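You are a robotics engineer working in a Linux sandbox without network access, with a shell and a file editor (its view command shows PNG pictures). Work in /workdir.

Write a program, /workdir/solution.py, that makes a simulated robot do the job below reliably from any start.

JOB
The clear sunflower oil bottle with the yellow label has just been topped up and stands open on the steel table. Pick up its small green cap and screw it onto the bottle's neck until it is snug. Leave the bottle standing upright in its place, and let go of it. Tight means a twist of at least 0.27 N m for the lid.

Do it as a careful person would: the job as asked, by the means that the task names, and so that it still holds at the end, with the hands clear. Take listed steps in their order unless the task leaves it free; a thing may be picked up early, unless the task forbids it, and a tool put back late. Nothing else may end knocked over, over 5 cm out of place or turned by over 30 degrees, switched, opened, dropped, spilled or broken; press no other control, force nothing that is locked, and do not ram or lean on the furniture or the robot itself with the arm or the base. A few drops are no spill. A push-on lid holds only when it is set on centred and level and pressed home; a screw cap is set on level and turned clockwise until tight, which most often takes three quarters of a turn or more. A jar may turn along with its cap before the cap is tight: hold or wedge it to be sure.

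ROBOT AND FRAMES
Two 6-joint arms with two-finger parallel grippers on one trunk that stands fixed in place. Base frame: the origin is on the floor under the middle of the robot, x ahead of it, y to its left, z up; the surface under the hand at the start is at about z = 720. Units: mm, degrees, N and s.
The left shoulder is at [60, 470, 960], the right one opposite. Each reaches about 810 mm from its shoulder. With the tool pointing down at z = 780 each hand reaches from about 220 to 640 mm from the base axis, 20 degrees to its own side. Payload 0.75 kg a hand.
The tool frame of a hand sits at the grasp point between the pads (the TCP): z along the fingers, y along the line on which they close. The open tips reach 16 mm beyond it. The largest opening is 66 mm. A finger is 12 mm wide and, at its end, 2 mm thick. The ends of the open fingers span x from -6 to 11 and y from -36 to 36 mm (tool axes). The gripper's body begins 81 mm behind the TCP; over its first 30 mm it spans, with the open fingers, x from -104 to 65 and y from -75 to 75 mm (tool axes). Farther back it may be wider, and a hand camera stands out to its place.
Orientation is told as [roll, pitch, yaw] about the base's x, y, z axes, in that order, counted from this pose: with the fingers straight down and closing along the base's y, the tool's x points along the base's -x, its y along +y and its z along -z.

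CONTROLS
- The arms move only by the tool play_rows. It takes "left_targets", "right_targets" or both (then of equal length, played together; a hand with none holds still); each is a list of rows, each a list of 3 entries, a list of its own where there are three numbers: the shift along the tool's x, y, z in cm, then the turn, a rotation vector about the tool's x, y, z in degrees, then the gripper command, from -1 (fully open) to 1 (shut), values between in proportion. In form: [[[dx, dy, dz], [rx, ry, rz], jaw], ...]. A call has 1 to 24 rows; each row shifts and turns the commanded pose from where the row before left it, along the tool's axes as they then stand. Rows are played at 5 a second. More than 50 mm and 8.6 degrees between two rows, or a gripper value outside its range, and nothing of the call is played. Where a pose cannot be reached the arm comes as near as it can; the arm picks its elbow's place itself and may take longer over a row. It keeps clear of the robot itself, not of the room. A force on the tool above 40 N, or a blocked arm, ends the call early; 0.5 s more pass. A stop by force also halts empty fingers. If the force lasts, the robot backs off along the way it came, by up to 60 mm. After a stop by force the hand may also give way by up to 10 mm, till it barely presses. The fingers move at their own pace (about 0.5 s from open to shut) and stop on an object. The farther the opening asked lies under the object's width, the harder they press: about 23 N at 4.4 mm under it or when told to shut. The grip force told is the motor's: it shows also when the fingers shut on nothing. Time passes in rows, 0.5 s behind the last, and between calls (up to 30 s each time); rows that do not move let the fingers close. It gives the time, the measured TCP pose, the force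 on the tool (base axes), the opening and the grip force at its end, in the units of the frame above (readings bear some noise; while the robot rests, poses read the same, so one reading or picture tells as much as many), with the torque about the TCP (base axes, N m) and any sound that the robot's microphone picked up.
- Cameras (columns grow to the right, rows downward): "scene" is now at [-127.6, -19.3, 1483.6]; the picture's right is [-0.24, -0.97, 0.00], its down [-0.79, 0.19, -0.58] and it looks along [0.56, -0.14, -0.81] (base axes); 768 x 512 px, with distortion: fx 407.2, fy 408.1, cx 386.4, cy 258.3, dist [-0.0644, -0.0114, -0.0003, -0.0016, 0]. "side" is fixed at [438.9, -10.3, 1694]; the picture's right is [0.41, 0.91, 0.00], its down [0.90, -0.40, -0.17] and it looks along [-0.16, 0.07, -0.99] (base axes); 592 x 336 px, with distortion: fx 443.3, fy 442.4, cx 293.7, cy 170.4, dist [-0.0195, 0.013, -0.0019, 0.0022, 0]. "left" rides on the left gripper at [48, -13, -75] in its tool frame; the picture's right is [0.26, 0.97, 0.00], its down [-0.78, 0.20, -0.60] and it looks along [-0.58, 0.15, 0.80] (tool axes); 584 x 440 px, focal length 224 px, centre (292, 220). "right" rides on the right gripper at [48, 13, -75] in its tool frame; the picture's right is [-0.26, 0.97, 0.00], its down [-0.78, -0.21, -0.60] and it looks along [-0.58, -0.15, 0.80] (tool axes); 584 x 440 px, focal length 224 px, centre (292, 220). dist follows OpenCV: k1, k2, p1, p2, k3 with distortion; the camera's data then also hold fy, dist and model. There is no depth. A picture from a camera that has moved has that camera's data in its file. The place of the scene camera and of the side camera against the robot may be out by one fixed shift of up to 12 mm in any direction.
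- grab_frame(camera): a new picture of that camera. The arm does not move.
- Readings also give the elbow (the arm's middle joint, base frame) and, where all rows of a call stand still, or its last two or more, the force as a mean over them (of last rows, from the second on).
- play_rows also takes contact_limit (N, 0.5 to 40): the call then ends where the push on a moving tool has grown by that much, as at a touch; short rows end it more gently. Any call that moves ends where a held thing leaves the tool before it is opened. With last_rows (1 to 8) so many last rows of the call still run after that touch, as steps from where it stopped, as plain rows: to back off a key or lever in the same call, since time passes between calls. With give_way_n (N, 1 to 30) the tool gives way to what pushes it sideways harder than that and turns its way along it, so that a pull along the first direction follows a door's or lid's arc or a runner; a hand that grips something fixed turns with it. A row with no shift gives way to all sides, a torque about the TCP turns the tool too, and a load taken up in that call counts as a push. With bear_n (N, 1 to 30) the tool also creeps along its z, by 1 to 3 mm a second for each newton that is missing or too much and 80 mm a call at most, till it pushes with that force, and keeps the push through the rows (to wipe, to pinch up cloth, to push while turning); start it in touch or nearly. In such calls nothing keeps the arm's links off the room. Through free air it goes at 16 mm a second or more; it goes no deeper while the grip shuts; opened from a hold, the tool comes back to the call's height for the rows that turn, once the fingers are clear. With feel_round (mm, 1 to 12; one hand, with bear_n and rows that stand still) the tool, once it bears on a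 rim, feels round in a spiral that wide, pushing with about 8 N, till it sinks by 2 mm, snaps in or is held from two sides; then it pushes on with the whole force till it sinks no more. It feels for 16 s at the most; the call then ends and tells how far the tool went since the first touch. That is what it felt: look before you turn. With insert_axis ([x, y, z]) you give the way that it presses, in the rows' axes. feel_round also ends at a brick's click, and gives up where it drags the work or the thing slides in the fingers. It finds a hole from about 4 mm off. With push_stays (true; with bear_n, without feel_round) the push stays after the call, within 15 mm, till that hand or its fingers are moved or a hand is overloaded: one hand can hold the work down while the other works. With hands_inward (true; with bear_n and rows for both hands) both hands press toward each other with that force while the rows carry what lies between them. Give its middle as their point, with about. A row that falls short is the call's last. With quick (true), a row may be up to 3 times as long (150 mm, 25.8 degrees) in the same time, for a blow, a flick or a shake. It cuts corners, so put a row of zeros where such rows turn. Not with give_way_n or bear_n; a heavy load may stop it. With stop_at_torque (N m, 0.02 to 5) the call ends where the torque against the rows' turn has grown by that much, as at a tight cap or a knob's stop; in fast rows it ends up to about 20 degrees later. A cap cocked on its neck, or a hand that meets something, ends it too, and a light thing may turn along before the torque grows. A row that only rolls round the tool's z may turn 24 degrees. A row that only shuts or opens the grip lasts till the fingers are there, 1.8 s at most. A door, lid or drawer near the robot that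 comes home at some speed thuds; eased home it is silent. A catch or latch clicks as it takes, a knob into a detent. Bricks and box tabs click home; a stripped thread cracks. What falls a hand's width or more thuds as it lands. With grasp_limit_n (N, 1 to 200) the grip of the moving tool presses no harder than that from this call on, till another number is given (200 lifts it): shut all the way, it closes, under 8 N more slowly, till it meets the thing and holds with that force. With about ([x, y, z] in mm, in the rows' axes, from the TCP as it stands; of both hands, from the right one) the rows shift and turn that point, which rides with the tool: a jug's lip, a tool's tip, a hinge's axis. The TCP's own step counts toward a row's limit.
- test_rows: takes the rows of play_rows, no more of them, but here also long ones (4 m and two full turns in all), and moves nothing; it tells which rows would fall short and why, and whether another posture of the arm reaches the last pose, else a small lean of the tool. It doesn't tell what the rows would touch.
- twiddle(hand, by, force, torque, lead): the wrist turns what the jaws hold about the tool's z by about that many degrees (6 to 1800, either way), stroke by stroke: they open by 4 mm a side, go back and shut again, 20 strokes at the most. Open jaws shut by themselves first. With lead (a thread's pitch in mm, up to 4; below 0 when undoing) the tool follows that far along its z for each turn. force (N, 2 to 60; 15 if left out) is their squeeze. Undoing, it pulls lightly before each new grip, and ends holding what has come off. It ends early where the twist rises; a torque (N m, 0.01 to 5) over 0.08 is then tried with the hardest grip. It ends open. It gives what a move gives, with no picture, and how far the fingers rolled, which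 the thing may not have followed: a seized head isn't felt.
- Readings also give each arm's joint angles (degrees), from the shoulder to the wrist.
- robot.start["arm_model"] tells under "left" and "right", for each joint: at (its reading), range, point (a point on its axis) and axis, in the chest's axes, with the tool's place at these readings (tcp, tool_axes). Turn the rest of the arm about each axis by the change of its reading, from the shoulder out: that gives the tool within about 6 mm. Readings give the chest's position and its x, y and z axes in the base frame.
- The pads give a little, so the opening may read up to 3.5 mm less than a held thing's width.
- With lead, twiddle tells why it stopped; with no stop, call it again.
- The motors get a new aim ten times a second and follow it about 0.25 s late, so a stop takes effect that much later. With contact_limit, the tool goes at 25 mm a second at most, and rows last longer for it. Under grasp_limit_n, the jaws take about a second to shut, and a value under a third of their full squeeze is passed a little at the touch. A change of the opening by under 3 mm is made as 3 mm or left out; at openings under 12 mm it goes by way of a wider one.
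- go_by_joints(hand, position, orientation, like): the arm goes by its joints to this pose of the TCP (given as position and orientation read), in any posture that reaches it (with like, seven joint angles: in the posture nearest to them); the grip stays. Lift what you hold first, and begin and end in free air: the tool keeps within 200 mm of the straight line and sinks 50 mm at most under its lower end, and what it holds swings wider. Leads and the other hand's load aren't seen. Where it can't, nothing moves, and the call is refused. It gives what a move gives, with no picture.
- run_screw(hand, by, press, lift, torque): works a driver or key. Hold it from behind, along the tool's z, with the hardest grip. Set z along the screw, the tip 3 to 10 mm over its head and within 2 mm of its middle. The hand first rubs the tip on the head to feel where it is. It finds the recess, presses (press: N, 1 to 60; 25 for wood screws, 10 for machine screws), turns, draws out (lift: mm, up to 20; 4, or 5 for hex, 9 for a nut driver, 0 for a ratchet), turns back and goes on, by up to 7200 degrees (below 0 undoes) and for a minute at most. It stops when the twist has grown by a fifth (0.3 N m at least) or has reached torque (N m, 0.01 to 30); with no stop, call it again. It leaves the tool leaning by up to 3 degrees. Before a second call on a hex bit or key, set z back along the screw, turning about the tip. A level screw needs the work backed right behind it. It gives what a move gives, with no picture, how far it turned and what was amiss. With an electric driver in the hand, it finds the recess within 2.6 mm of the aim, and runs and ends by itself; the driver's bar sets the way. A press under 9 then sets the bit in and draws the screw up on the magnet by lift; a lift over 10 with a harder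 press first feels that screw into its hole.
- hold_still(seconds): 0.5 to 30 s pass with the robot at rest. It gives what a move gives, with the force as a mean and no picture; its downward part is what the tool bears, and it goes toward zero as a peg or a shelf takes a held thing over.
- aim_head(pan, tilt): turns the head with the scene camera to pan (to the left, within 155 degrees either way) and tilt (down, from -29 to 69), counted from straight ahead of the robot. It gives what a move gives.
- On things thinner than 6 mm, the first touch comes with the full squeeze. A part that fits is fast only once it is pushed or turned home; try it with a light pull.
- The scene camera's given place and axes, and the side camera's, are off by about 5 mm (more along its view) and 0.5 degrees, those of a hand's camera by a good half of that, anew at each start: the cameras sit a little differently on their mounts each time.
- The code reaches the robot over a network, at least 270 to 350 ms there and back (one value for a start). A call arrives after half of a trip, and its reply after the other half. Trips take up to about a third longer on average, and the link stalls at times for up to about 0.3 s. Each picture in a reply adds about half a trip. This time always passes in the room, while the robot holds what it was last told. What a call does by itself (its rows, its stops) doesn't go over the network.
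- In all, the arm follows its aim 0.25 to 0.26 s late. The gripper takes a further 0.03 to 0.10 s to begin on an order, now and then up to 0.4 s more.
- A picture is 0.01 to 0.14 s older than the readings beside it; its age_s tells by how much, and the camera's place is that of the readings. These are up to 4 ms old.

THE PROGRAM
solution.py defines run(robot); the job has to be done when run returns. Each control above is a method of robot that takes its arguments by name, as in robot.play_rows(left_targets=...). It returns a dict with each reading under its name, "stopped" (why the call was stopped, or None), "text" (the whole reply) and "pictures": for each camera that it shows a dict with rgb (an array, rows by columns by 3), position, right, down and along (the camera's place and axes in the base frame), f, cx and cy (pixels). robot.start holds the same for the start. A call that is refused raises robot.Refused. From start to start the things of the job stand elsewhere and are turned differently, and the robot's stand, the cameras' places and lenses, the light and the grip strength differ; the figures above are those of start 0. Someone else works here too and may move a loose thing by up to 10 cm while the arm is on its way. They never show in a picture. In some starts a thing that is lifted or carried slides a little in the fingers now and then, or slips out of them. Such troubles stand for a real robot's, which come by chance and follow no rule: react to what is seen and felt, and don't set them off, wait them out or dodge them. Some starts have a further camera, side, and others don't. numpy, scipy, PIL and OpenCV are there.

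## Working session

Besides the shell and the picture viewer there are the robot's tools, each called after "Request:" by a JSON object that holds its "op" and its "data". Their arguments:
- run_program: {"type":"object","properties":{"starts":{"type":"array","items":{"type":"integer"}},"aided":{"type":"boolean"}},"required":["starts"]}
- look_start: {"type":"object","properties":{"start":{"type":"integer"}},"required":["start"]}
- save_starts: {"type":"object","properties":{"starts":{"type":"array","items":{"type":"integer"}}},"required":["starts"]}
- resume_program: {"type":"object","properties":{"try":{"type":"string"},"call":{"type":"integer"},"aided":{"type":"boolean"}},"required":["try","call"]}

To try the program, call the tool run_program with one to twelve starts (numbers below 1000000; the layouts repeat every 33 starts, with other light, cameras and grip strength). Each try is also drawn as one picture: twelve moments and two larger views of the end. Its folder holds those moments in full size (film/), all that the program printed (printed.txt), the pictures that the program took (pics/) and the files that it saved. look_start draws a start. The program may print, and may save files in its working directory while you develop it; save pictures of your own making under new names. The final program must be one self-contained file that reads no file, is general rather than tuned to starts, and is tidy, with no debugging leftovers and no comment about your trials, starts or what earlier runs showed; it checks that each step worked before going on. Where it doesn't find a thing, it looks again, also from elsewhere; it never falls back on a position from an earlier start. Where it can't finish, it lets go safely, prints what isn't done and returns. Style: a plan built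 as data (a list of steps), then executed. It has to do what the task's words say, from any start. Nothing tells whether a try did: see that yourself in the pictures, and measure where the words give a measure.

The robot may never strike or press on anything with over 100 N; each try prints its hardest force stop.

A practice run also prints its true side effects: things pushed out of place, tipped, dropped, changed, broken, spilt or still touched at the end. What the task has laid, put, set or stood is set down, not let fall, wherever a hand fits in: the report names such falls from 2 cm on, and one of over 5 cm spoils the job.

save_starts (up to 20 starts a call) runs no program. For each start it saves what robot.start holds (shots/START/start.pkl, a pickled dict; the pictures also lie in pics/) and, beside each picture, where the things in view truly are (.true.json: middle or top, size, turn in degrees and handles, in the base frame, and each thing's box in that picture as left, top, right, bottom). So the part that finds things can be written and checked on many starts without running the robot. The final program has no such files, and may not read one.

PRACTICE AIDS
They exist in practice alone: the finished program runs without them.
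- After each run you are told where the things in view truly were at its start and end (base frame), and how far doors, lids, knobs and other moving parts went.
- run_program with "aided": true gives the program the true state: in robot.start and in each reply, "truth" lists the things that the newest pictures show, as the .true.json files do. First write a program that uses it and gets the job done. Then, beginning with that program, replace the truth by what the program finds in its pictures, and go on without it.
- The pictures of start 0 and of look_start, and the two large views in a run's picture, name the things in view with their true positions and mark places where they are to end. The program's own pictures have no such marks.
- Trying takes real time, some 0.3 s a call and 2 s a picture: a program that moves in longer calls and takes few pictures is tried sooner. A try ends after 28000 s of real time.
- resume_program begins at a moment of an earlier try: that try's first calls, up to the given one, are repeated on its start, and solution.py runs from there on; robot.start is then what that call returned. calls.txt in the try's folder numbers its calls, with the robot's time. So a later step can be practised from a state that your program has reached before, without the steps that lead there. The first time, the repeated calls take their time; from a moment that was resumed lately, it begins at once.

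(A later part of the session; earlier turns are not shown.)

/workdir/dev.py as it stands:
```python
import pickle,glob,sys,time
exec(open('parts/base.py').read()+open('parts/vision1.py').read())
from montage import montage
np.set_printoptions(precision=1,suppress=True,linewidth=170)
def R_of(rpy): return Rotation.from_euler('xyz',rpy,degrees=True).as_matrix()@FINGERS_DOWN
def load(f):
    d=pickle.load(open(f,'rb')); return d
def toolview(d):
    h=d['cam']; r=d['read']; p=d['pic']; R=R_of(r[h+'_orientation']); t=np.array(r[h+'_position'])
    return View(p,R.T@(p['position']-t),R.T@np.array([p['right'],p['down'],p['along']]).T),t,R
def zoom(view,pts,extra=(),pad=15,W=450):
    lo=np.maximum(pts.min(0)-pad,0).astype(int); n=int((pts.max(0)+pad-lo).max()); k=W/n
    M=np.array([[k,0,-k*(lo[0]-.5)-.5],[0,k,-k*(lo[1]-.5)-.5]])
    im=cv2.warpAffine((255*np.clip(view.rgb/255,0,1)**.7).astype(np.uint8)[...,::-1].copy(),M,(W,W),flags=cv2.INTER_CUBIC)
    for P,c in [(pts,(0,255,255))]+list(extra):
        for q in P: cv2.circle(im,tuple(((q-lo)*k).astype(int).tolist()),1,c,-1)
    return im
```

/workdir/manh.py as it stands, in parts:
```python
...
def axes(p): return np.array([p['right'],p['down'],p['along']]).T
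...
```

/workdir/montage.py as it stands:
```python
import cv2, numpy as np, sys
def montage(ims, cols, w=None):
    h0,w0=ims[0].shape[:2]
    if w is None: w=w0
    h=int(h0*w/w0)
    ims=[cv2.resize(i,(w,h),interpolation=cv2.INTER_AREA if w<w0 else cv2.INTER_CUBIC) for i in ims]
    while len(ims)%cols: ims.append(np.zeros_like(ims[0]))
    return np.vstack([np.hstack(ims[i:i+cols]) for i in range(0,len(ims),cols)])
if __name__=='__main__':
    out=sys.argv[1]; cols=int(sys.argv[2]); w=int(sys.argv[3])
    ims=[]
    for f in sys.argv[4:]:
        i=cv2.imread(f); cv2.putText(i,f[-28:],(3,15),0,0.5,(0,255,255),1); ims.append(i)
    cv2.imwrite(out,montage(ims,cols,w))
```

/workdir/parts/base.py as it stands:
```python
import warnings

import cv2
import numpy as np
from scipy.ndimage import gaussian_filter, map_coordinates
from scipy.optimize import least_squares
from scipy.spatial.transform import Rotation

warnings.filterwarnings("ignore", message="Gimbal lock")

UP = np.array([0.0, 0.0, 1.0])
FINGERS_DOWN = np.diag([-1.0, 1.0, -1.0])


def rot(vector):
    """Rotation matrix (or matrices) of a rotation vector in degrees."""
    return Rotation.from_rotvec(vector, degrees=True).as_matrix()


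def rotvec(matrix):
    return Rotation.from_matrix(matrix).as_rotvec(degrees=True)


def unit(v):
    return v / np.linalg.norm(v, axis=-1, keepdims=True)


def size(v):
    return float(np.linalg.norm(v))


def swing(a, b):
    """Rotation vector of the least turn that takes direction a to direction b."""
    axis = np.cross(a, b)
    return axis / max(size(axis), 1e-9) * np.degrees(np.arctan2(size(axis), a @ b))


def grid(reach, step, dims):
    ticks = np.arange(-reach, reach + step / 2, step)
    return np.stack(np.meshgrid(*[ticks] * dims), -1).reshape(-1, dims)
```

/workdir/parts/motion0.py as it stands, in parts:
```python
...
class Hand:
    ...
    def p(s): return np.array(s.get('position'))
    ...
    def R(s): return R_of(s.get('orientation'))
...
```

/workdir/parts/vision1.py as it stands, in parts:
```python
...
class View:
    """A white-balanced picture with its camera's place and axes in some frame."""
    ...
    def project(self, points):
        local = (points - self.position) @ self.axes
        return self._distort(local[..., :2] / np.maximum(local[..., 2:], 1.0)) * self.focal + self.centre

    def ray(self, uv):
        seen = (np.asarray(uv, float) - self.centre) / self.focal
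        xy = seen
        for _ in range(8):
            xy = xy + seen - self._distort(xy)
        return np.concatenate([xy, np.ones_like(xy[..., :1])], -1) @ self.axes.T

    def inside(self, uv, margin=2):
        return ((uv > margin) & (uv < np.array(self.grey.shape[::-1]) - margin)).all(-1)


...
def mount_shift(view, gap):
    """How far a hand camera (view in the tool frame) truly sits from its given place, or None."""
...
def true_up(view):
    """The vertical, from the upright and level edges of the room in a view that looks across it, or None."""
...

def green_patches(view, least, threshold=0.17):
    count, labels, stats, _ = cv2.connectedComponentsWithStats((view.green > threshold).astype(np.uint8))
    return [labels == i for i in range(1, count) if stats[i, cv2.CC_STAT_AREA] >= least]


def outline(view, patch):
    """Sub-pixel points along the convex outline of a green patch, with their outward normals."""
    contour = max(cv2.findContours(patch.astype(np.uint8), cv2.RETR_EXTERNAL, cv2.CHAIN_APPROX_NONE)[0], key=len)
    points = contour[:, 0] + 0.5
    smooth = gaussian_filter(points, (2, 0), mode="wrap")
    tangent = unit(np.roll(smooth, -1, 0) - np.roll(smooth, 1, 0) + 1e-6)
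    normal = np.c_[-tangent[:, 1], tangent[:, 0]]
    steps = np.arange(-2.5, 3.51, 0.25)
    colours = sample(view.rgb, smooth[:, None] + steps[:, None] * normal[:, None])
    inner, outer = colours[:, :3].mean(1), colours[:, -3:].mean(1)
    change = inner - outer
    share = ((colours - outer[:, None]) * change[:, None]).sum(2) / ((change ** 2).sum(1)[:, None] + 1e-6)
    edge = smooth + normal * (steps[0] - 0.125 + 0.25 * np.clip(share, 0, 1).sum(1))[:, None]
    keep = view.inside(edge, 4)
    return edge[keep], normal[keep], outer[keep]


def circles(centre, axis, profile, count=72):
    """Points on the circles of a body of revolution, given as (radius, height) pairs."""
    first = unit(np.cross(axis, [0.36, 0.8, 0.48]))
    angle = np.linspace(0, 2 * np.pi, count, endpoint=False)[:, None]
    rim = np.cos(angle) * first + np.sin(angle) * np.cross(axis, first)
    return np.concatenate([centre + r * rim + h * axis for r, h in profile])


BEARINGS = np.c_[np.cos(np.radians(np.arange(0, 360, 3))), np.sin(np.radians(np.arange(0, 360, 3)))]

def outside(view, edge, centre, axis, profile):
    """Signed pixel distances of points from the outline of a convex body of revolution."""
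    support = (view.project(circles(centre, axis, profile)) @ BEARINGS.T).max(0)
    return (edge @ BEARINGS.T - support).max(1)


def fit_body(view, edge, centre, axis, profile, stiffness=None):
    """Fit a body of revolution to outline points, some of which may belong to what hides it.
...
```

View /workdir/viz/a.png

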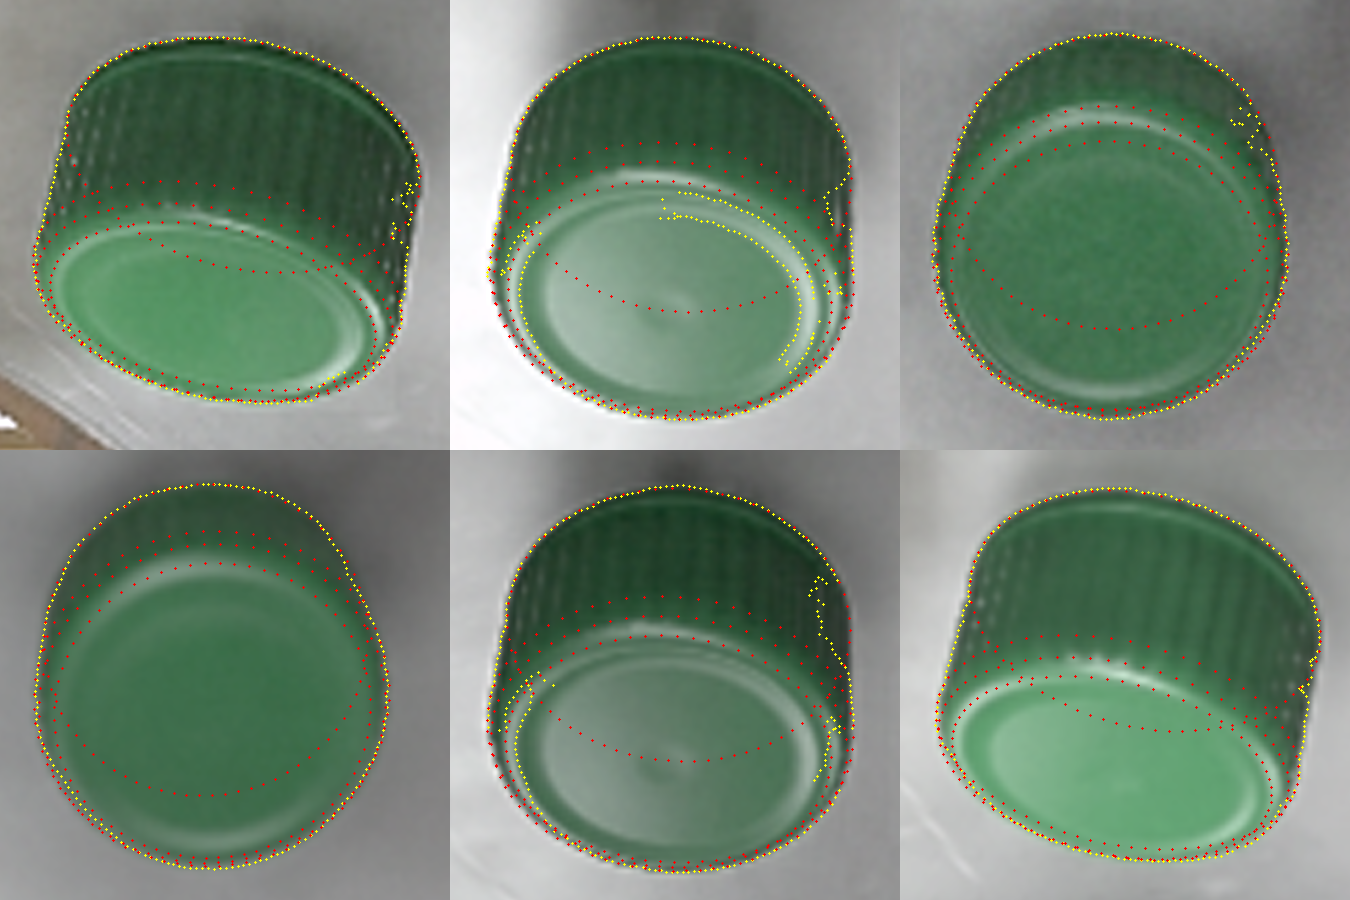

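```bash
cd /workdir; python3 - <<'E'
s=open('parts/vision1.py').read()
a=s.index('def green_patches'); b=s.index('def outline')
s=s[:a]+'''def green_patches(view, least, faint=0.09):
    """Masks of the green patches that have a strongly green core of at least so many pixels."""
    count, labels = cv2.connectedComponents((view.green > faint).astype(np.uint8), connectivity=4)
    core = np.bincount(labels[view.green > 0.2], minlength=count)
    return [labels == i for i in range(1, count) if core[i] >= least]


'''+s[b:]
open('parts/vision1.py','w').write(s)
E
cat > ringcal.py <<'E'
from dev import *
ims=[];data=[]
for s in (0,3,5,7,13,14):
    fs=sorted(glob.glob(f'runs/005_start{s}/*_right_*.pkl')); sh=[]; ups=[]
    for f in fs:
        d=load(f); v,t,R=toolview(d); sh.append(mount_shift(v,66)); ups.append(true_up(View(d['pic'])))
    print(s,sh,[None if u is None else swing(u,UP) for u in ups])
    sh=np.median([x for x in sh if x is not None],0)
    for f,up in zip(fs,ups):
        d=load(f); v,t,R=toolview(d); v.position+=sh; up=R.T@up
        c=np.array([x for x in d['truth'] if x['name'].startswith('sun')][0]['centre']); c[2]=972; ct=R.T@(c-t)
        u=v.project(ct); P=green_patches(v,30,.13)
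        m=min(P,key=lambda m:size(np.argwhere(m).mean(0)[::-1]-u))
        e,n,o=outline(v,m)
        prof=[(19.5,-2.2),(19.5,2.2)]
        dn=unit(v.project(ct-up)-u); k=n@dn>-.35
        c1,a,r=fit_body(v,e[k],ct,up,prof)
        W=rot(swing(R@up,UP))
        print('   ',c1,'err',W@R@(c1-ct)+(W@R-R)@ct,'rms %.2f'%r.std())
        if ct[2]<60: ims.append(zoom(v,e[k],[(v.project(circles(c1,a,prof)),(0,0,255))],pad=14,W=560))
cv2.imwrite('viz/a.png',montage(ims,3))
E
python3 ringcal.py | sed 's/array//g'
```

```text
0 [([0.5, 1.8, 1. ]), ([0. , 2.1, 0.9]), ([0.3, 1.8, 1.1])] [([-4.7, -3.2,  0. ]), ([-4.8, -3. ,  0. ]), ([-4.8, -3.1,  0. ])]
    [-23.8   7.2  95. ] err [ 8.7 -5.6  1.9] rms 0.69
    [ 14.6   9.5 106.3] err [18.5  0.7  0.4] rms 0.52
    [12.7 10.2 54.1] err [13.2 -1.3  0.6] rms 0.70
3 [([ 1.1, -0.6, -1.5]), ([ 0.2, -0.4, -1.6]), ([ 0.5, -1. , -1.6])] [([-0.3, -1. ,  0. ]), ([-0.2, -0.8,  0. ]), ([-0.3, -0.9,  0. ])]
    [-33.2   8.2  99.5] err [11.  -7.1 -3.7] rms 0.71
    [  5.6   9.4 106.5] err [17.9 -7.  -3.1] rms 0.42
    [ 6.9 10.1 58.7] err [15.4 -6.4 -3.9] rms 0.69
5 [([ 0.6,  0.7, -0.8]), ([ 0.7,  0.9, -0.7]), ([ 1. ,  0.5, -0.7])] [([ 2.7, -2. ,  0. ]), ([ 3. , -2.3,  0. ]), ([ 3. , -2.3,  0. ])]
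    [-45.7 -11.6 109.8] err [ 13.3  20.1 -13.9] rms 0.60
    [ -9.6  -9.3 117.7] err [ 20.2  21.2 -14. ] rms 0.33
    [-5.9 -4.6 63.6] err [ 13.9  15.  -12.4] rms 0.49
7 [([3. , 0. , 2.4]), ([2.4, 0.7, 2.5]), ([ 2.4, -0.3,  2.4])] [([-1. ,  4.4,  0. ]), ([-1.1,  4.2,  0. ]), ([-1. ,  4.2,  0. ])]
    [ 44.3  23.7 -80.5] err [ -98.7 -138.6   76.5] rms 5.95
    [ 45.1  19.1 -75. ] err [ -96.6 -130.9   37.3] rms 4.21
    [ 46.5  26.1 -80.4] err [ -64.1 -106.7   39.4] rms 7.62
13 [([ 1.8, -2.3,  0.2]), ([ 2.2, -1.7,  0.2]), ([ 1.9, -1.6, -0.1])] [([ 0.8,  1.6, -0. ]), ([ 0.7,  1.5, -0. ]), ([ 0.9,  1.4, -0. ])]
    [-27.3  -5.7  98.4] err [ 3.7  9.6 -0. ] rms 0.60
    [14.8 -8.4 96.1] err [ 2.1 10.   2.7] rms 0.51
    [12.9 -7.6 51.8] err [ 2.3 10.   1.8] rms 0.64
14 [([-2.2,  3.9,  1.1]), ([-2.5,  3.8,  0.8]), ([-1.9,  3.9,  1. ])] [([-3.9, -4. ,  0. ]), ([-3.9, -4. ,  0. ]), ([-4. , -4.1,  0. ])]
    [-32.4   7.8  96.9] err [12.8 -7.  -3.2] rms 0.56
    [  6.1  12.6 107.2] err [21.3 -3.9 -3.7] rms 0.54
    [ 8.  13.3 60.1] err [18.9 -3.4 -4.6] rms 0.43
```

View /workdir/viz/a.png

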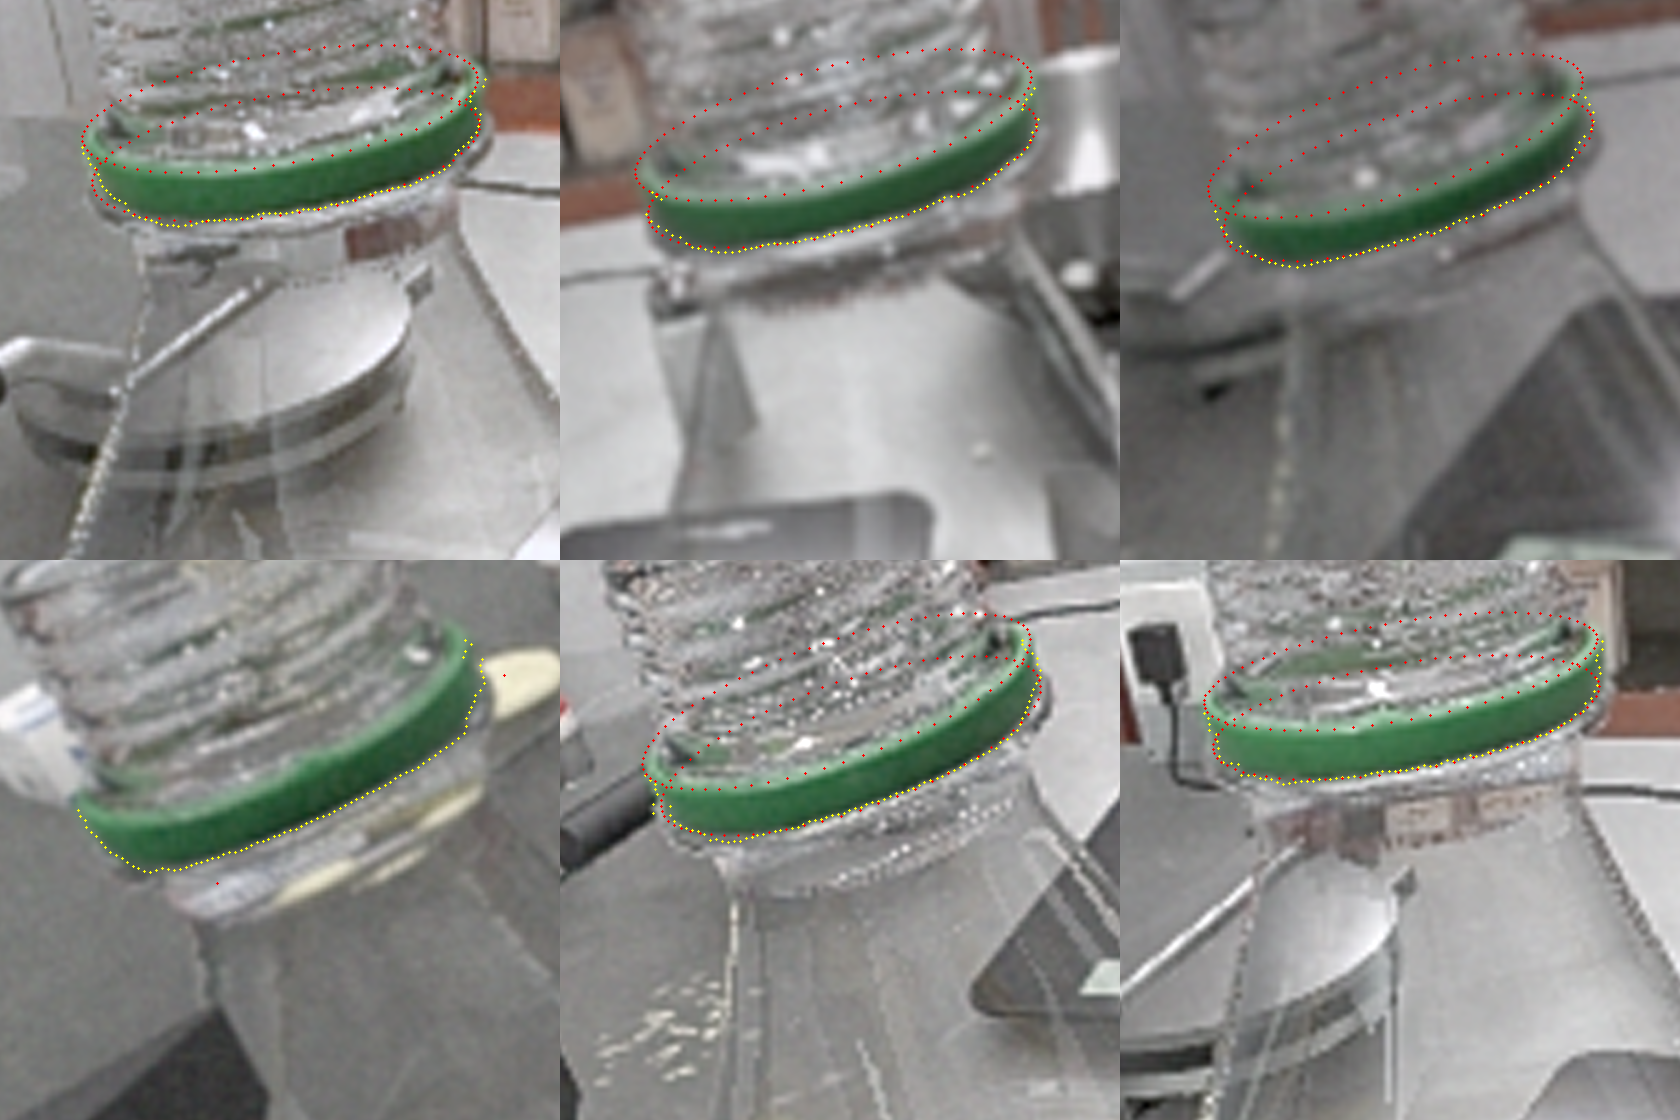

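```bash
cd /workdir; python3 - <<'E'
s=open('parts/vision1.py').read()
a=s.index('def outside')
s=s[:a]+'''class Shape:
    """A convex body of revolution, as (radius, height) pairs about its middle, maybe with a hole in its top."""

    def __init__(self, profile, hole=None):
        self.profile, self.hole = profile, hole
        self.radius = max(r for r, _ in profile)

    def misses(self, view, edge, centre, axis):
        """Signed pixel distances of points from the outline; negative inside."""
        def beyond(profile):
            support = (view.project(circles(centre, axis, profile)) @ BEARINGS.T).max(0)
            return (edge @ BEARINGS.T - support).max(1)

        outer = beyond(self.profile)
        return outer if self.hole is None else np.maximum(outer, -beyond([self.hole]))

    def guess(self, view, edge, axis):
        """A first place for the body, from its width across the axis."""
        rays = unit(view.ray(edge))
        sight = unit(rays.mean(0))
        across = unit(np.cross(sight, axis) + 1e-3 * view.axes[:, 0])
        offsets = rays @ across
        half = np.ptp(offsets) / 2
        middle = unit(sight + across * (offsets.min() + half))
        return view.position + middle * self.radius / half

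    def fit(self, view, edge, centre, axis, stiffness=None, scales=(8.0, 3.0, 1.2, 0.7, 0.7)):
        """Fit to outline points, some of which may belong to what hides the body.

        The axis stays as given unless a stiffness (pixels per degree) lets it lean.
        Returns the centre, the axis and the points' signed distances."""
        first = unit(np.cross(axis, [0.36, 0.8, 0.48]))
        leans = np.array([first, np.cross(axis, first)])

        def pose(x):
            return centre + x[:3], axis if stiffness is None else rot(x[3:] @ leans) @ axis

        x = np.zeros(3 if stiffness is None else 5)
        for scale in scales:
            miss = self.misses(view, edge, *pose(x))
            weight = 1 / (1 + (miss / np.where(miss < 0, scale, 2 * scale)) ** 2)
            x = least_squares(lambda p: np.r_[weight * self.misses(view, edge, *pose(p)), p[:3] / 50,
                                              p[3:] * (stiffness or 0)], x, max_nfev=8).x
        return (*pose(x), self.misses(view, edge, *pose(x)))


'''
open('parts/vision1.py','w').write(s)
E
cat > bundle.py <<'E'
from dev import *
def gather(cam,name,z):
    data=[]
    for s in (0,3,5,7,13,14):
        if cam=='left' and s in(5,7): continue
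        D=[load(f) for f in sorted(glob.glob(f'runs/005_start{s}/*_{cam}_*.pkl'))]
        sh=np.median([x for x in [mount_shift(toolview(d)[0],66) for d in D] if x is not None],0)
        up=unit(np.mean([true_up(View(d['pic'])) for d in D],0)); W=rot(swing(up,UP))
        for d in D:
            v,t,R=toolview(d); v.position=t+W@R@(v.position+sh); v.axes=W@R@v.axes
            c=np.array([x for x in d['truth'] if x['name'].startswith(name)][0]['centre']); c[2]=z
            u=v.project(c); m=min(green_patches(v,30,.09 if cam=='left' else .14),key=lambda m:size(np.argwhere(m).mean(0)[::-1]-u))
            data.append((s,v,outline(v,m)[0],c))
    return data
def bundle(data,mk,m,pri):
    S=sorted({d[0] for d in data})
    def fits(m): return [mk(m).fit(v,e,mk(m).guess(v,e,UP),UP) for s,v,e,c in data]
    for it in range(3):
        F=fits(m); Wt=[1/(1+(f[2]/.8)**2) for f in F]
        def f(x):
            sh=mk(x[:len(m)]); C=x[len(m):].reshape(-1,3); out=[pri(x)]
            for (s,v,e,c),w,cc in zip(data,Wt,C): out.append(w*sh.misses(v,e,cc,UP))
            for s in S:
                k=[i for i,d in enumerate(data) if d[0]==s]; out.append((C[k]-C[k].mean(0)).ravel()*.5)
            return np.concatenate(out)
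        r=least_squares(f,np.r_[m,np.ravel([x[0] for x in F])],max_nfev=8); m=r.x[:len(m)]; print(m.round(2).tolist(),r.cost)
    F=fits(m)
    for (s,v,e,c),f in zip(data,F): print(s,f[0]-c,'%.2f'%np.median(np.abs(f[2])),end=' | ' if data[[d[1] for d in data].index(v)-0][0]==s and ([d[1] for d in data].index(v)%3<2) else '\n')
    return m,F
ring=lambda m: Shape([(m[0]-m[2],-m[1]),(m[0],-m[1]+m[2]),(m[0],m[1]-m[2]),(m[0]-m[2],m[1])],(m[3],m[1]))
data=gather('right','sun',972)
m,F=bundle(data,ring,np.array([18,2.,.5,16.5]),lambda x:np.zeros(1))
cv2.imwrite('viz/a.png',montage([zoom(d[1],d[2],[(d[1].project(circles(f[0],UP,ring(m).profile[1::2]+[ring(m).hole])),(0,0,255))],pad=8,W=450) for d,f in list(zip(data,F))[2::6]],3))
cap=lambda m: Shape([(m[0],-9),(m[1],m[2]),((m[1]+m[3])/2+.2*(m[1]-m[3]),(m[2]+9)/2+.2*(9-m[2])),(m[3],9)])
m,F=bundle(gather('left','lid',729),cap,np.array([18.2,18.2,6.5,16.]),lambda x:np.zeros(1))
E
python3 bundle.py
```

```text
[18.17, 1.82, 0.12, 16.75] 96.438350508338
[18.27, 1.73, -0.0, 16.9] 95.17228747647427
[18.3, 1.7, 0.02, 16.97] 108.68548432755766
0 [ 3.  -9.2  4.1] 0.32 | 0 [ 8.1 -6.   2.6] 0.28 | 0 [ 6.  -6.3  2.8] 0.39
3 [ 0.7 -9.2  0.4] 0.26 | 3 [ 8.9 -8.4 -1.8] 0.34 | 3 [ 8.6 -7.7 -2.4] 0.33
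5 [ 3.5 13.  -8.1] 0.31 | 5 [ 11.   14.6 -12.2] 0.30 | 5 [  8.4  11.  -11. ] 0.45
7 [-21.   14.2   8.9] 0.27 | 7 [-22.9  15.7  10.2] 0.27 | 7 [-22.5  11.4  10.4] 0.40
13 [-5.5  3.   5.3] 0.38 | 13 [-6.5  2.9  1.4] 1.32 | 13 [-2.7  6.2  3.1] 0.42
14 [ 8.4 -8.9 -1.9] 0.33 | 14 [18.7 -5.1 -7.6] 0.87 | 14 [13.2 -6.3 -7.4] 1.39
[17.9, 17.78, 6.53, 15.22] 30.73592782914925
[17.89, 17.73, 6.56, 15.15] 31.484079826640425
[17.89, 17.72, 6.57, 15.15] 31.56324200883809
0 [-3.7 -0.5  1.9] 0.11 | 0 [-4.4 -1.3  1.8] 0.12 | 0 [-4.2 -0.8  1.9] 0.12
3 [0.1 2.3 2.2] 0.09 | 3 [0.7 2.8 1.3] 0.12 | 3 [0.5 2.6 1.2] 0.14
13 [1.7 4.4 2.4] 0.10 | 13 [2.4 5.5 1.5] 0.13 | 13 [2.4 5.8 1.4] 0.21
14 [-0.4 -0.1 -5.4] 0.09 | 14 [-1.3 -0.6 -6.1] 0.13 | 14 [-0.4  0.7 -5.9] 0.17
```

View /workdir/viz/a.png

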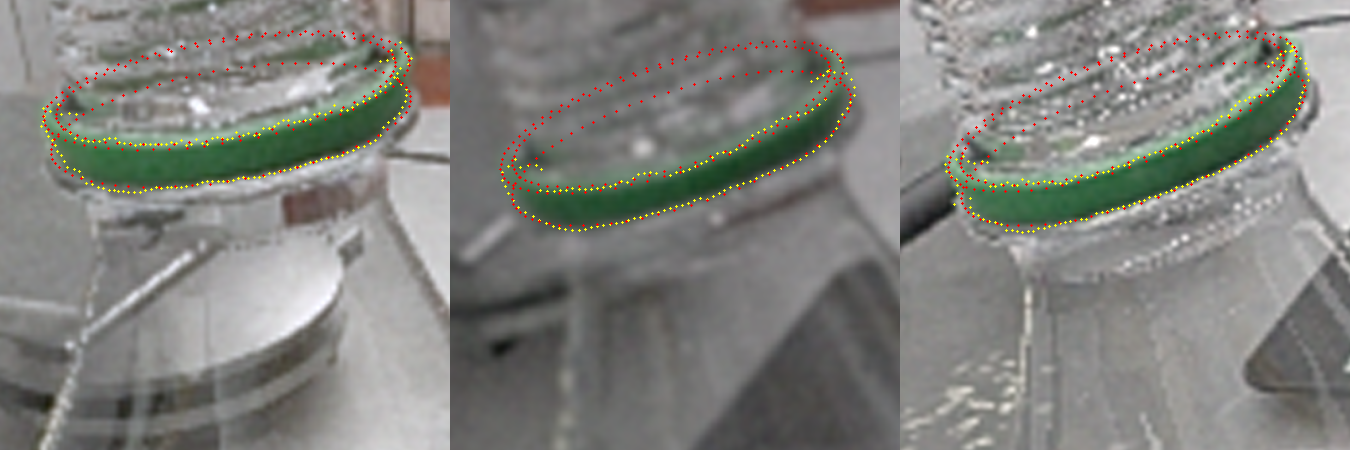

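```bash
cd /workdir; ls; ls parts runs viz | head -100; cat parts/base.py parts/vision1.py
```

```text
an1.py
bundle.py
camerr.py
capcal.py
crop.py
dev.py
fing.py
fing2.py
fing3.py
head.py
kin.py
manh.py
montage.py
ortho.py
parts
pics
ringcal.py
runs
shots
showp.py
solution.py
start0
summ.py
viz
parts:
base.py
exp1.py
exp2.py
kin0.py
motion0.py
vision1.py

runs:
003_start4
004_start4
005_start0
005_start13
005_start14
005_start3
005_start5
005_start7
006_start13
006_start3
006_start5

viz:
a.png
b.png
capdata.pkl
import warnings

import cv2
import numpy as np
from scipy.ndimage import gaussian_filter, map_coordinates
from scipy.optimize import least_squares
from scipy.spatial.transform import Rotation

warnings.filterwarnings("ignore", message="Gimbal lock")

UP = np.array([0.0, 0.0, 1.0])
FINGERS_DOWN = np.diag([-1.0, 1.0, -1.0])


def rot(vector):
    """Rotation matrix (or matrices) of a rotation vector in degrees."""
    return Rotation.from_rotvec(vector, degrees=True).as_matrix()


def rotvec(matrix):
    return Rotation.from_matrix(matrix).as_rotvec(degrees=True)


def unit(v):
    return v / np.linalg.norm(v, axis=-1, keepdims=True)


def size(v):
    return float(np.linalg.norm(v))


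def swing(a, b):
    """Rotation vector of the least turn that takes direction a to direction b."""
    axis = np.cross(a, b)
    return axis / max(size(axis), 1e-9) * np.degrees(np.arctan2(size(axis), a @ b))


def grid(reach, step, dims):
    ticks = np.arange(-reach, reach + step / 2, step)
    return np.stack(np.meshgrid(*[ticks] * dims), -1).reshape(-1, dims)


def sample(image, uv):
    """Values of an image at pixel coordinates, whose origin is the corner of the first pixel."""
    if image.ndim == 3:
        return np.stack([sample(image[..., i], uv) for i in range(3)], -1)
    return map_coordinates(image, [uv[..., 1] - 0.5, uv[..., 0] - 0.5], order=1, mode="nearest")


class View:
    """A white-balanced picture with its camera's place and axes in some frame."""

    def __init__(self, picture, position=None, axes=None):
        rgb = picture["rgb"].astype(np.float32)
        light = rgb.mean(2)
        plain = (np.ptp(rgb, axis=2) < 0.25 * light) & (light > 50) & (rgb.max(2) < 245)
        cast = np.median(rgb[plain] / light[plain][:, None], axis=0) if plain.sum() > 500 else np.ones(3)
        self.rgb = (rgb / cast).astype(np.float32)
        self.grey = self.rgb.mean(2)
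        red, green, blue = np.moveaxis(cv2.GaussianBlur(self.rgb, (0, 0), 0.7), 2, 0)
        self.green = (green - np.maximum(red, blue)) / (green + 20)
        self.amber = (red - blue) / (red + 30) * (red > 0.95 * green)
        self.position = np.array(picture["position"] if position is None else position, float)
        self.axes = np.array([picture[k] for k in ("right", "down", "along")]).T if axes is None else axes
        self.focal = np.array([picture["f"], picture.get("fy", picture["f"])])
        self.centre = np.array([picture["cx"], picture["cy"]])
        self.dist = np.array(picture.get("dist", np.zeros(5)), float)

    def _distort(self, xy):
        if not self.dist.any():
            return xy
        k1, k2, p1, p2, k3 = self.dist
        x, y = xy[..., 0], xy[..., 1]
        r = np.minimum(x * x + y * y, 2.0)
        gain = 1 + r * (k1 + r * (k2 + r * k3))
        return np.stack([x * gain + 2 * p1 * x * y + p2 * (r + 2 * x * x),
                         y * gain + 2 * p2 * x * y + p1 * (r + 2 * y * y)], -1)

    def project(self, points):
        local = (points - self.position) @ self.axes
        return self._distort(local[..., :2] / np.maximum(local[..., 2:], 1.0)) * self.focal + self.centre

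    def ray(self, uv):
        seen = (np.asarray(uv, float) - self.centre) / self.focal
        xy = seen
        for _ in range(8):
            xy = xy + seen - self._distort(xy)
        return np.concatenate([xy, np.ones_like(xy[..., :1])], -1) @ self.axes.T

    def inside(self, uv, margin=2):
        return ((uv > margin) & (uv < np.array(self.grey.shape[::-1]) - margin)).all(-1)


def finger_edges(half_gap):
    """Points on the outline of both fingertips and the outline's direction there, in the tool frame."""
    points, along = [], []
    for side in (-1, 1):
        for x in np.linspace(0.4, 5.8, 8):
            points.append([x, side * half_gap, 16])
            along.append([1, 0, 0])
        for back in np.linspace(2, 26, 14):
            points.append([-1.6 - 0.358 * back, side * (half_gap + 0.097 * back), 16 - back])
            along.append([-0.358, 0.097 * side, -1])
        for back in np.linspace(2, 22, 12):
            points.append([8.2 + 0.178 * back, side * (half_gap + 2 + 0.519 * back), 16 - back])
            along.append([0.178, 0.519 * side, -1])
    return np.array(points), np.array(along, float)


def mount_shift(view, gap):
    """How far a hand camera (view in the tool frame) truly sits from its given place, or None."""
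    points, along = finger_edges(gap / 2)
    uv = view.project(points)
    tangent = unit(view.project(points + 0.1 * along) - uv)
    normal = np.c_[tangent[:, 1], -tangent[:, 0]]
    flesh = np.c_[np.full(len(points), 2.0), np.sign(points[:, 1]) * (gap / 2 + 3), points[:, 2] - 3]
    normal *= np.sign(((uv - view.project(flesh)) * normal).sum(1))[:, None]
    shade = np.log(gaussian_filter(view.grey, 0.6) + 25)
    shifts = grid(10, 1.0, 3)
    tried = view.project(points - shifts[:, None])
    contrast = np.clip(sample(shade, tried + 2 * normal) - sample(shade, tried - 2 * normal), -0.5, 0.5)
    shift = shifts[contrast.sum(1).argmax()]
    steps = np.arange(-3, 3.01, 0.25)
    for _ in range(3):
        uv = view.project(points - shift)
        profile = sample(view.grey, uv[:, None] + steps[:, None] * normal[:, None])
        rise = np.clip(np.diff(profile, axis=1), 0, None) ** 3
        edge = uv + normal * ((rise * (steps[1:] - 0.125)).sum(1) / (rise.sum(1) + 1e-6))[:, None]
        clear = profile[:, -3:].mean(1) > 1.5 * profile[:, :3].mean(1) + 5
        if clear.sum() < 30:
            return None
        fit = least_squares(lambda s: ((view.project(points - s) - edge) * normal).sum(1)[clear], shift,
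                            loss="soft_l1", f_scale=0.3)
        shift = fit.x
    return shift if np.median(np.abs(fit.fun)) < 0.5 else None


def true_up(view):
    """The vertical, from the upright and level edges of the room in a view that looks across it, or None."""
    grey = (255 * np.clip(view.grey / 255, 0, 1) ** 0.7).astype(np.uint8)
    lines = cv2.createLineSegmentDetector(cv2.LSD_REFINE_STD).detect(grey)[0]
    if lines is None:
        return None
    ends = lines.reshape(-1, 2, 2) + 0.5
    length = np.linalg.norm(ends[:, 0] - ends[:, 1], axis=1)
    ends, length = ends[length > 14], length[length > 14]
    rays = view.ray(ends) @ view.axes
    middle = rays.mean(1)

    def misses(turns):
        """Pixels by which each line's end misses the way to each of the three vanishing points."""
        directions = np.swapaxes(view.axes.T @ rot(turns), 1, 2)
        normal = np.cross(middle, directions[:, :, None])
        return (normal * rays[:, 0]).sum(-1) / np.hypot(normal[..., 0], normal[..., 1]) * view.focal[0]

    def best(turns, slack):
        spread = np.hypot(0.25, length / 2 * np.radians(slack))
        votes = np.sqrt(length) * np.exp(-0.5 * (np.abs(misses(turns)).min(1) / spread) ** 2)
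        return turns[votes.sum(1).argmax()]

    turn = best(best(grid(10.5, 1.5, 3), 1.2) + grid(2, 0.5, 3), 0.5)
    weight = np.minimum(np.sqrt(length / 40), 1.5)
    for _ in range(3):
        miss = np.abs(misses([turn])[0])
        family = miss.argmin(0)
        used = np.flatnonzero(miss.min(0) < np.hypot(0.5, length / 2 * np.radians(0.8)))
        fit = least_squares(lambda t: np.r_[misses([t])[0][family[used], used] * weight[used], t / 40], turn,
                            loss="soft_l1", f_scale=0.2)
        turn = fit.x
    doubt = 0.2 * np.sqrt(np.diag(np.linalg.inv(fit.jac.T @ fit.jac)))[:2].max()
    if doubt > 0.4 or length[used][family[used] == 2].sum() < 200:
        return None
    return rot(turn) @ UP


def green_patches(view, least, faint=0.09):
    """Masks of the green patches that have a strongly green core of at least so many pixels."""
    count, labels = cv2.connectedComponents((view.green > faint).astype(np.uint8), connectivity=4)
    core = np.bincount(labels[view.green > 0.2], minlength=count)
    return [labels == i for i in range(1, count) if core[i] >= least]


def outline(view, patch):
    """Sub-pixel points along the convex outline of a green patch, with their outward normals."""
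    contour = max(cv2.findContours(patch.astype(np.uint8), cv2.RETR_EXTERNAL, cv2.CHAIN_APPROX_NONE)[0], key=len)
    points = contour[:, 0] + 0.5
    smooth = gaussian_filter(points, (2, 0), mode="wrap")
    tangent = unit(np.roll(smooth, -1, 0) - np.roll(smooth, 1, 0) + 1e-6)
    normal = np.c_[-tangent[:, 1], tangent[:, 0]]
    steps = np.arange(-2.5, 3.51, 0.25)
    colours = sample(view.rgb, smooth[:, None] + steps[:, None] * normal[:, None])
    inner, outer = colours[:, :3].mean(1), colours[:, -3:].mean(1)
    change = inner - outer
    share = ((colours - outer[:, None]) * change[:, None]).sum(2) / ((change ** 2).sum(1)[:, None] + 1e-6)
    edge = smooth + normal * (steps[0] - 0.125 + 0.25 * np.clip(share, 0, 1).sum(1))[:, None]
    keep = view.inside(edge, 4)
    return edge[keep], normal[keep], outer[keep]


def circles(centre, axis, profile, count=72):
    """Points on the circles of a body of revolution, given as (radius, height) pairs."""
    first = unit(np.cross(axis, [0.36, 0.8, 0.48]))
    angle = np.linspace(0, 2 * np.pi, count, endpoint=False)[:, None]
    rim = np.cos(angle) * first + np.sin(angle) * np.cross(axis, first)
    return np.concatenate([centre + r * rim + h * axis for r, h in profile])


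BEARINGS = np.c_[np.cos(np.radians(np.arange(0, 360, 3))), np.sin(np.radians(np.arange(0, 360, 3)))]


class Shape:
    """A convex body of revolution, as (radius, height) pairs about its middle, maybe with a hole in its top."""

    def __init__(self, profile, hole=None):
        self.profile, self.hole = profile, hole
        self.radius = max(r for r, _ in profile)

    def misses(self, view, edge, centre, axis):
        """Signed pixel distances of points from the outline; negative inside."""
        def beyond(profile):
            support = (view.project(circles(centre, axis, profile)) @ BEARINGS.T).max(0)
            return (edge @ BEARINGS.T - support).max(1)

        outer = beyond(self.profile)
        return outer if self.hole is None else np.maximum(outer, -beyond([self.hole]))

    def guess(self, view, edge, axis):
        """A first place for the body, from its width across the axis."""
        rays = unit(view.ray(edge))
        sight = unit(rays.mean(0))
        across = unit(np.cross(sight, axis) + 1e-3 * view.axes[:, 0])
        offsets = rays @ across
        half = np.ptp(offsets) / 2
        middle = unit(sight + across * (offsets.min() + half))
        return view.position + middle * self.radius / half

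    def fit(self, view, edge, centre, axis, stiffness=None, scales=(8.0, 3.0, 1.2, 0.7, 0.7)):
        """Fit to outline points, some of which may belong to what hides the body.

        The axis stays as given unless a stiffness (pixels per degree) lets it lean.
        Returns the centre, the axis and the points' signed distances."""
        first = unit(np.cross(axis, [0.36, 0.8, 0.48]))
        leans = np.array([first, np.cross(axis, first)])

        def pose(x):
            return centre + x[:3], axis if stiffness is None else rot(x[3:] @ leans) @ axis

        x = np.zeros(3 if stiffness is None else 5)
        for scale in scales:
            miss = self.misses(view, edge, *pose(x))
            weight = 1 / (1 + (miss / np.where(miss < 0, scale, 2 * scale)) ** 2)
            x = least_squares(lambda p: np.r_[weight * self.misses(view, edge, *pose(p)), p[:3] / 50,
                                              p[3:] * (stiffness or 0)], x, max_nfev=8).x
        return (*pose(x), self.misses(view, edge, *pose(x)))
```

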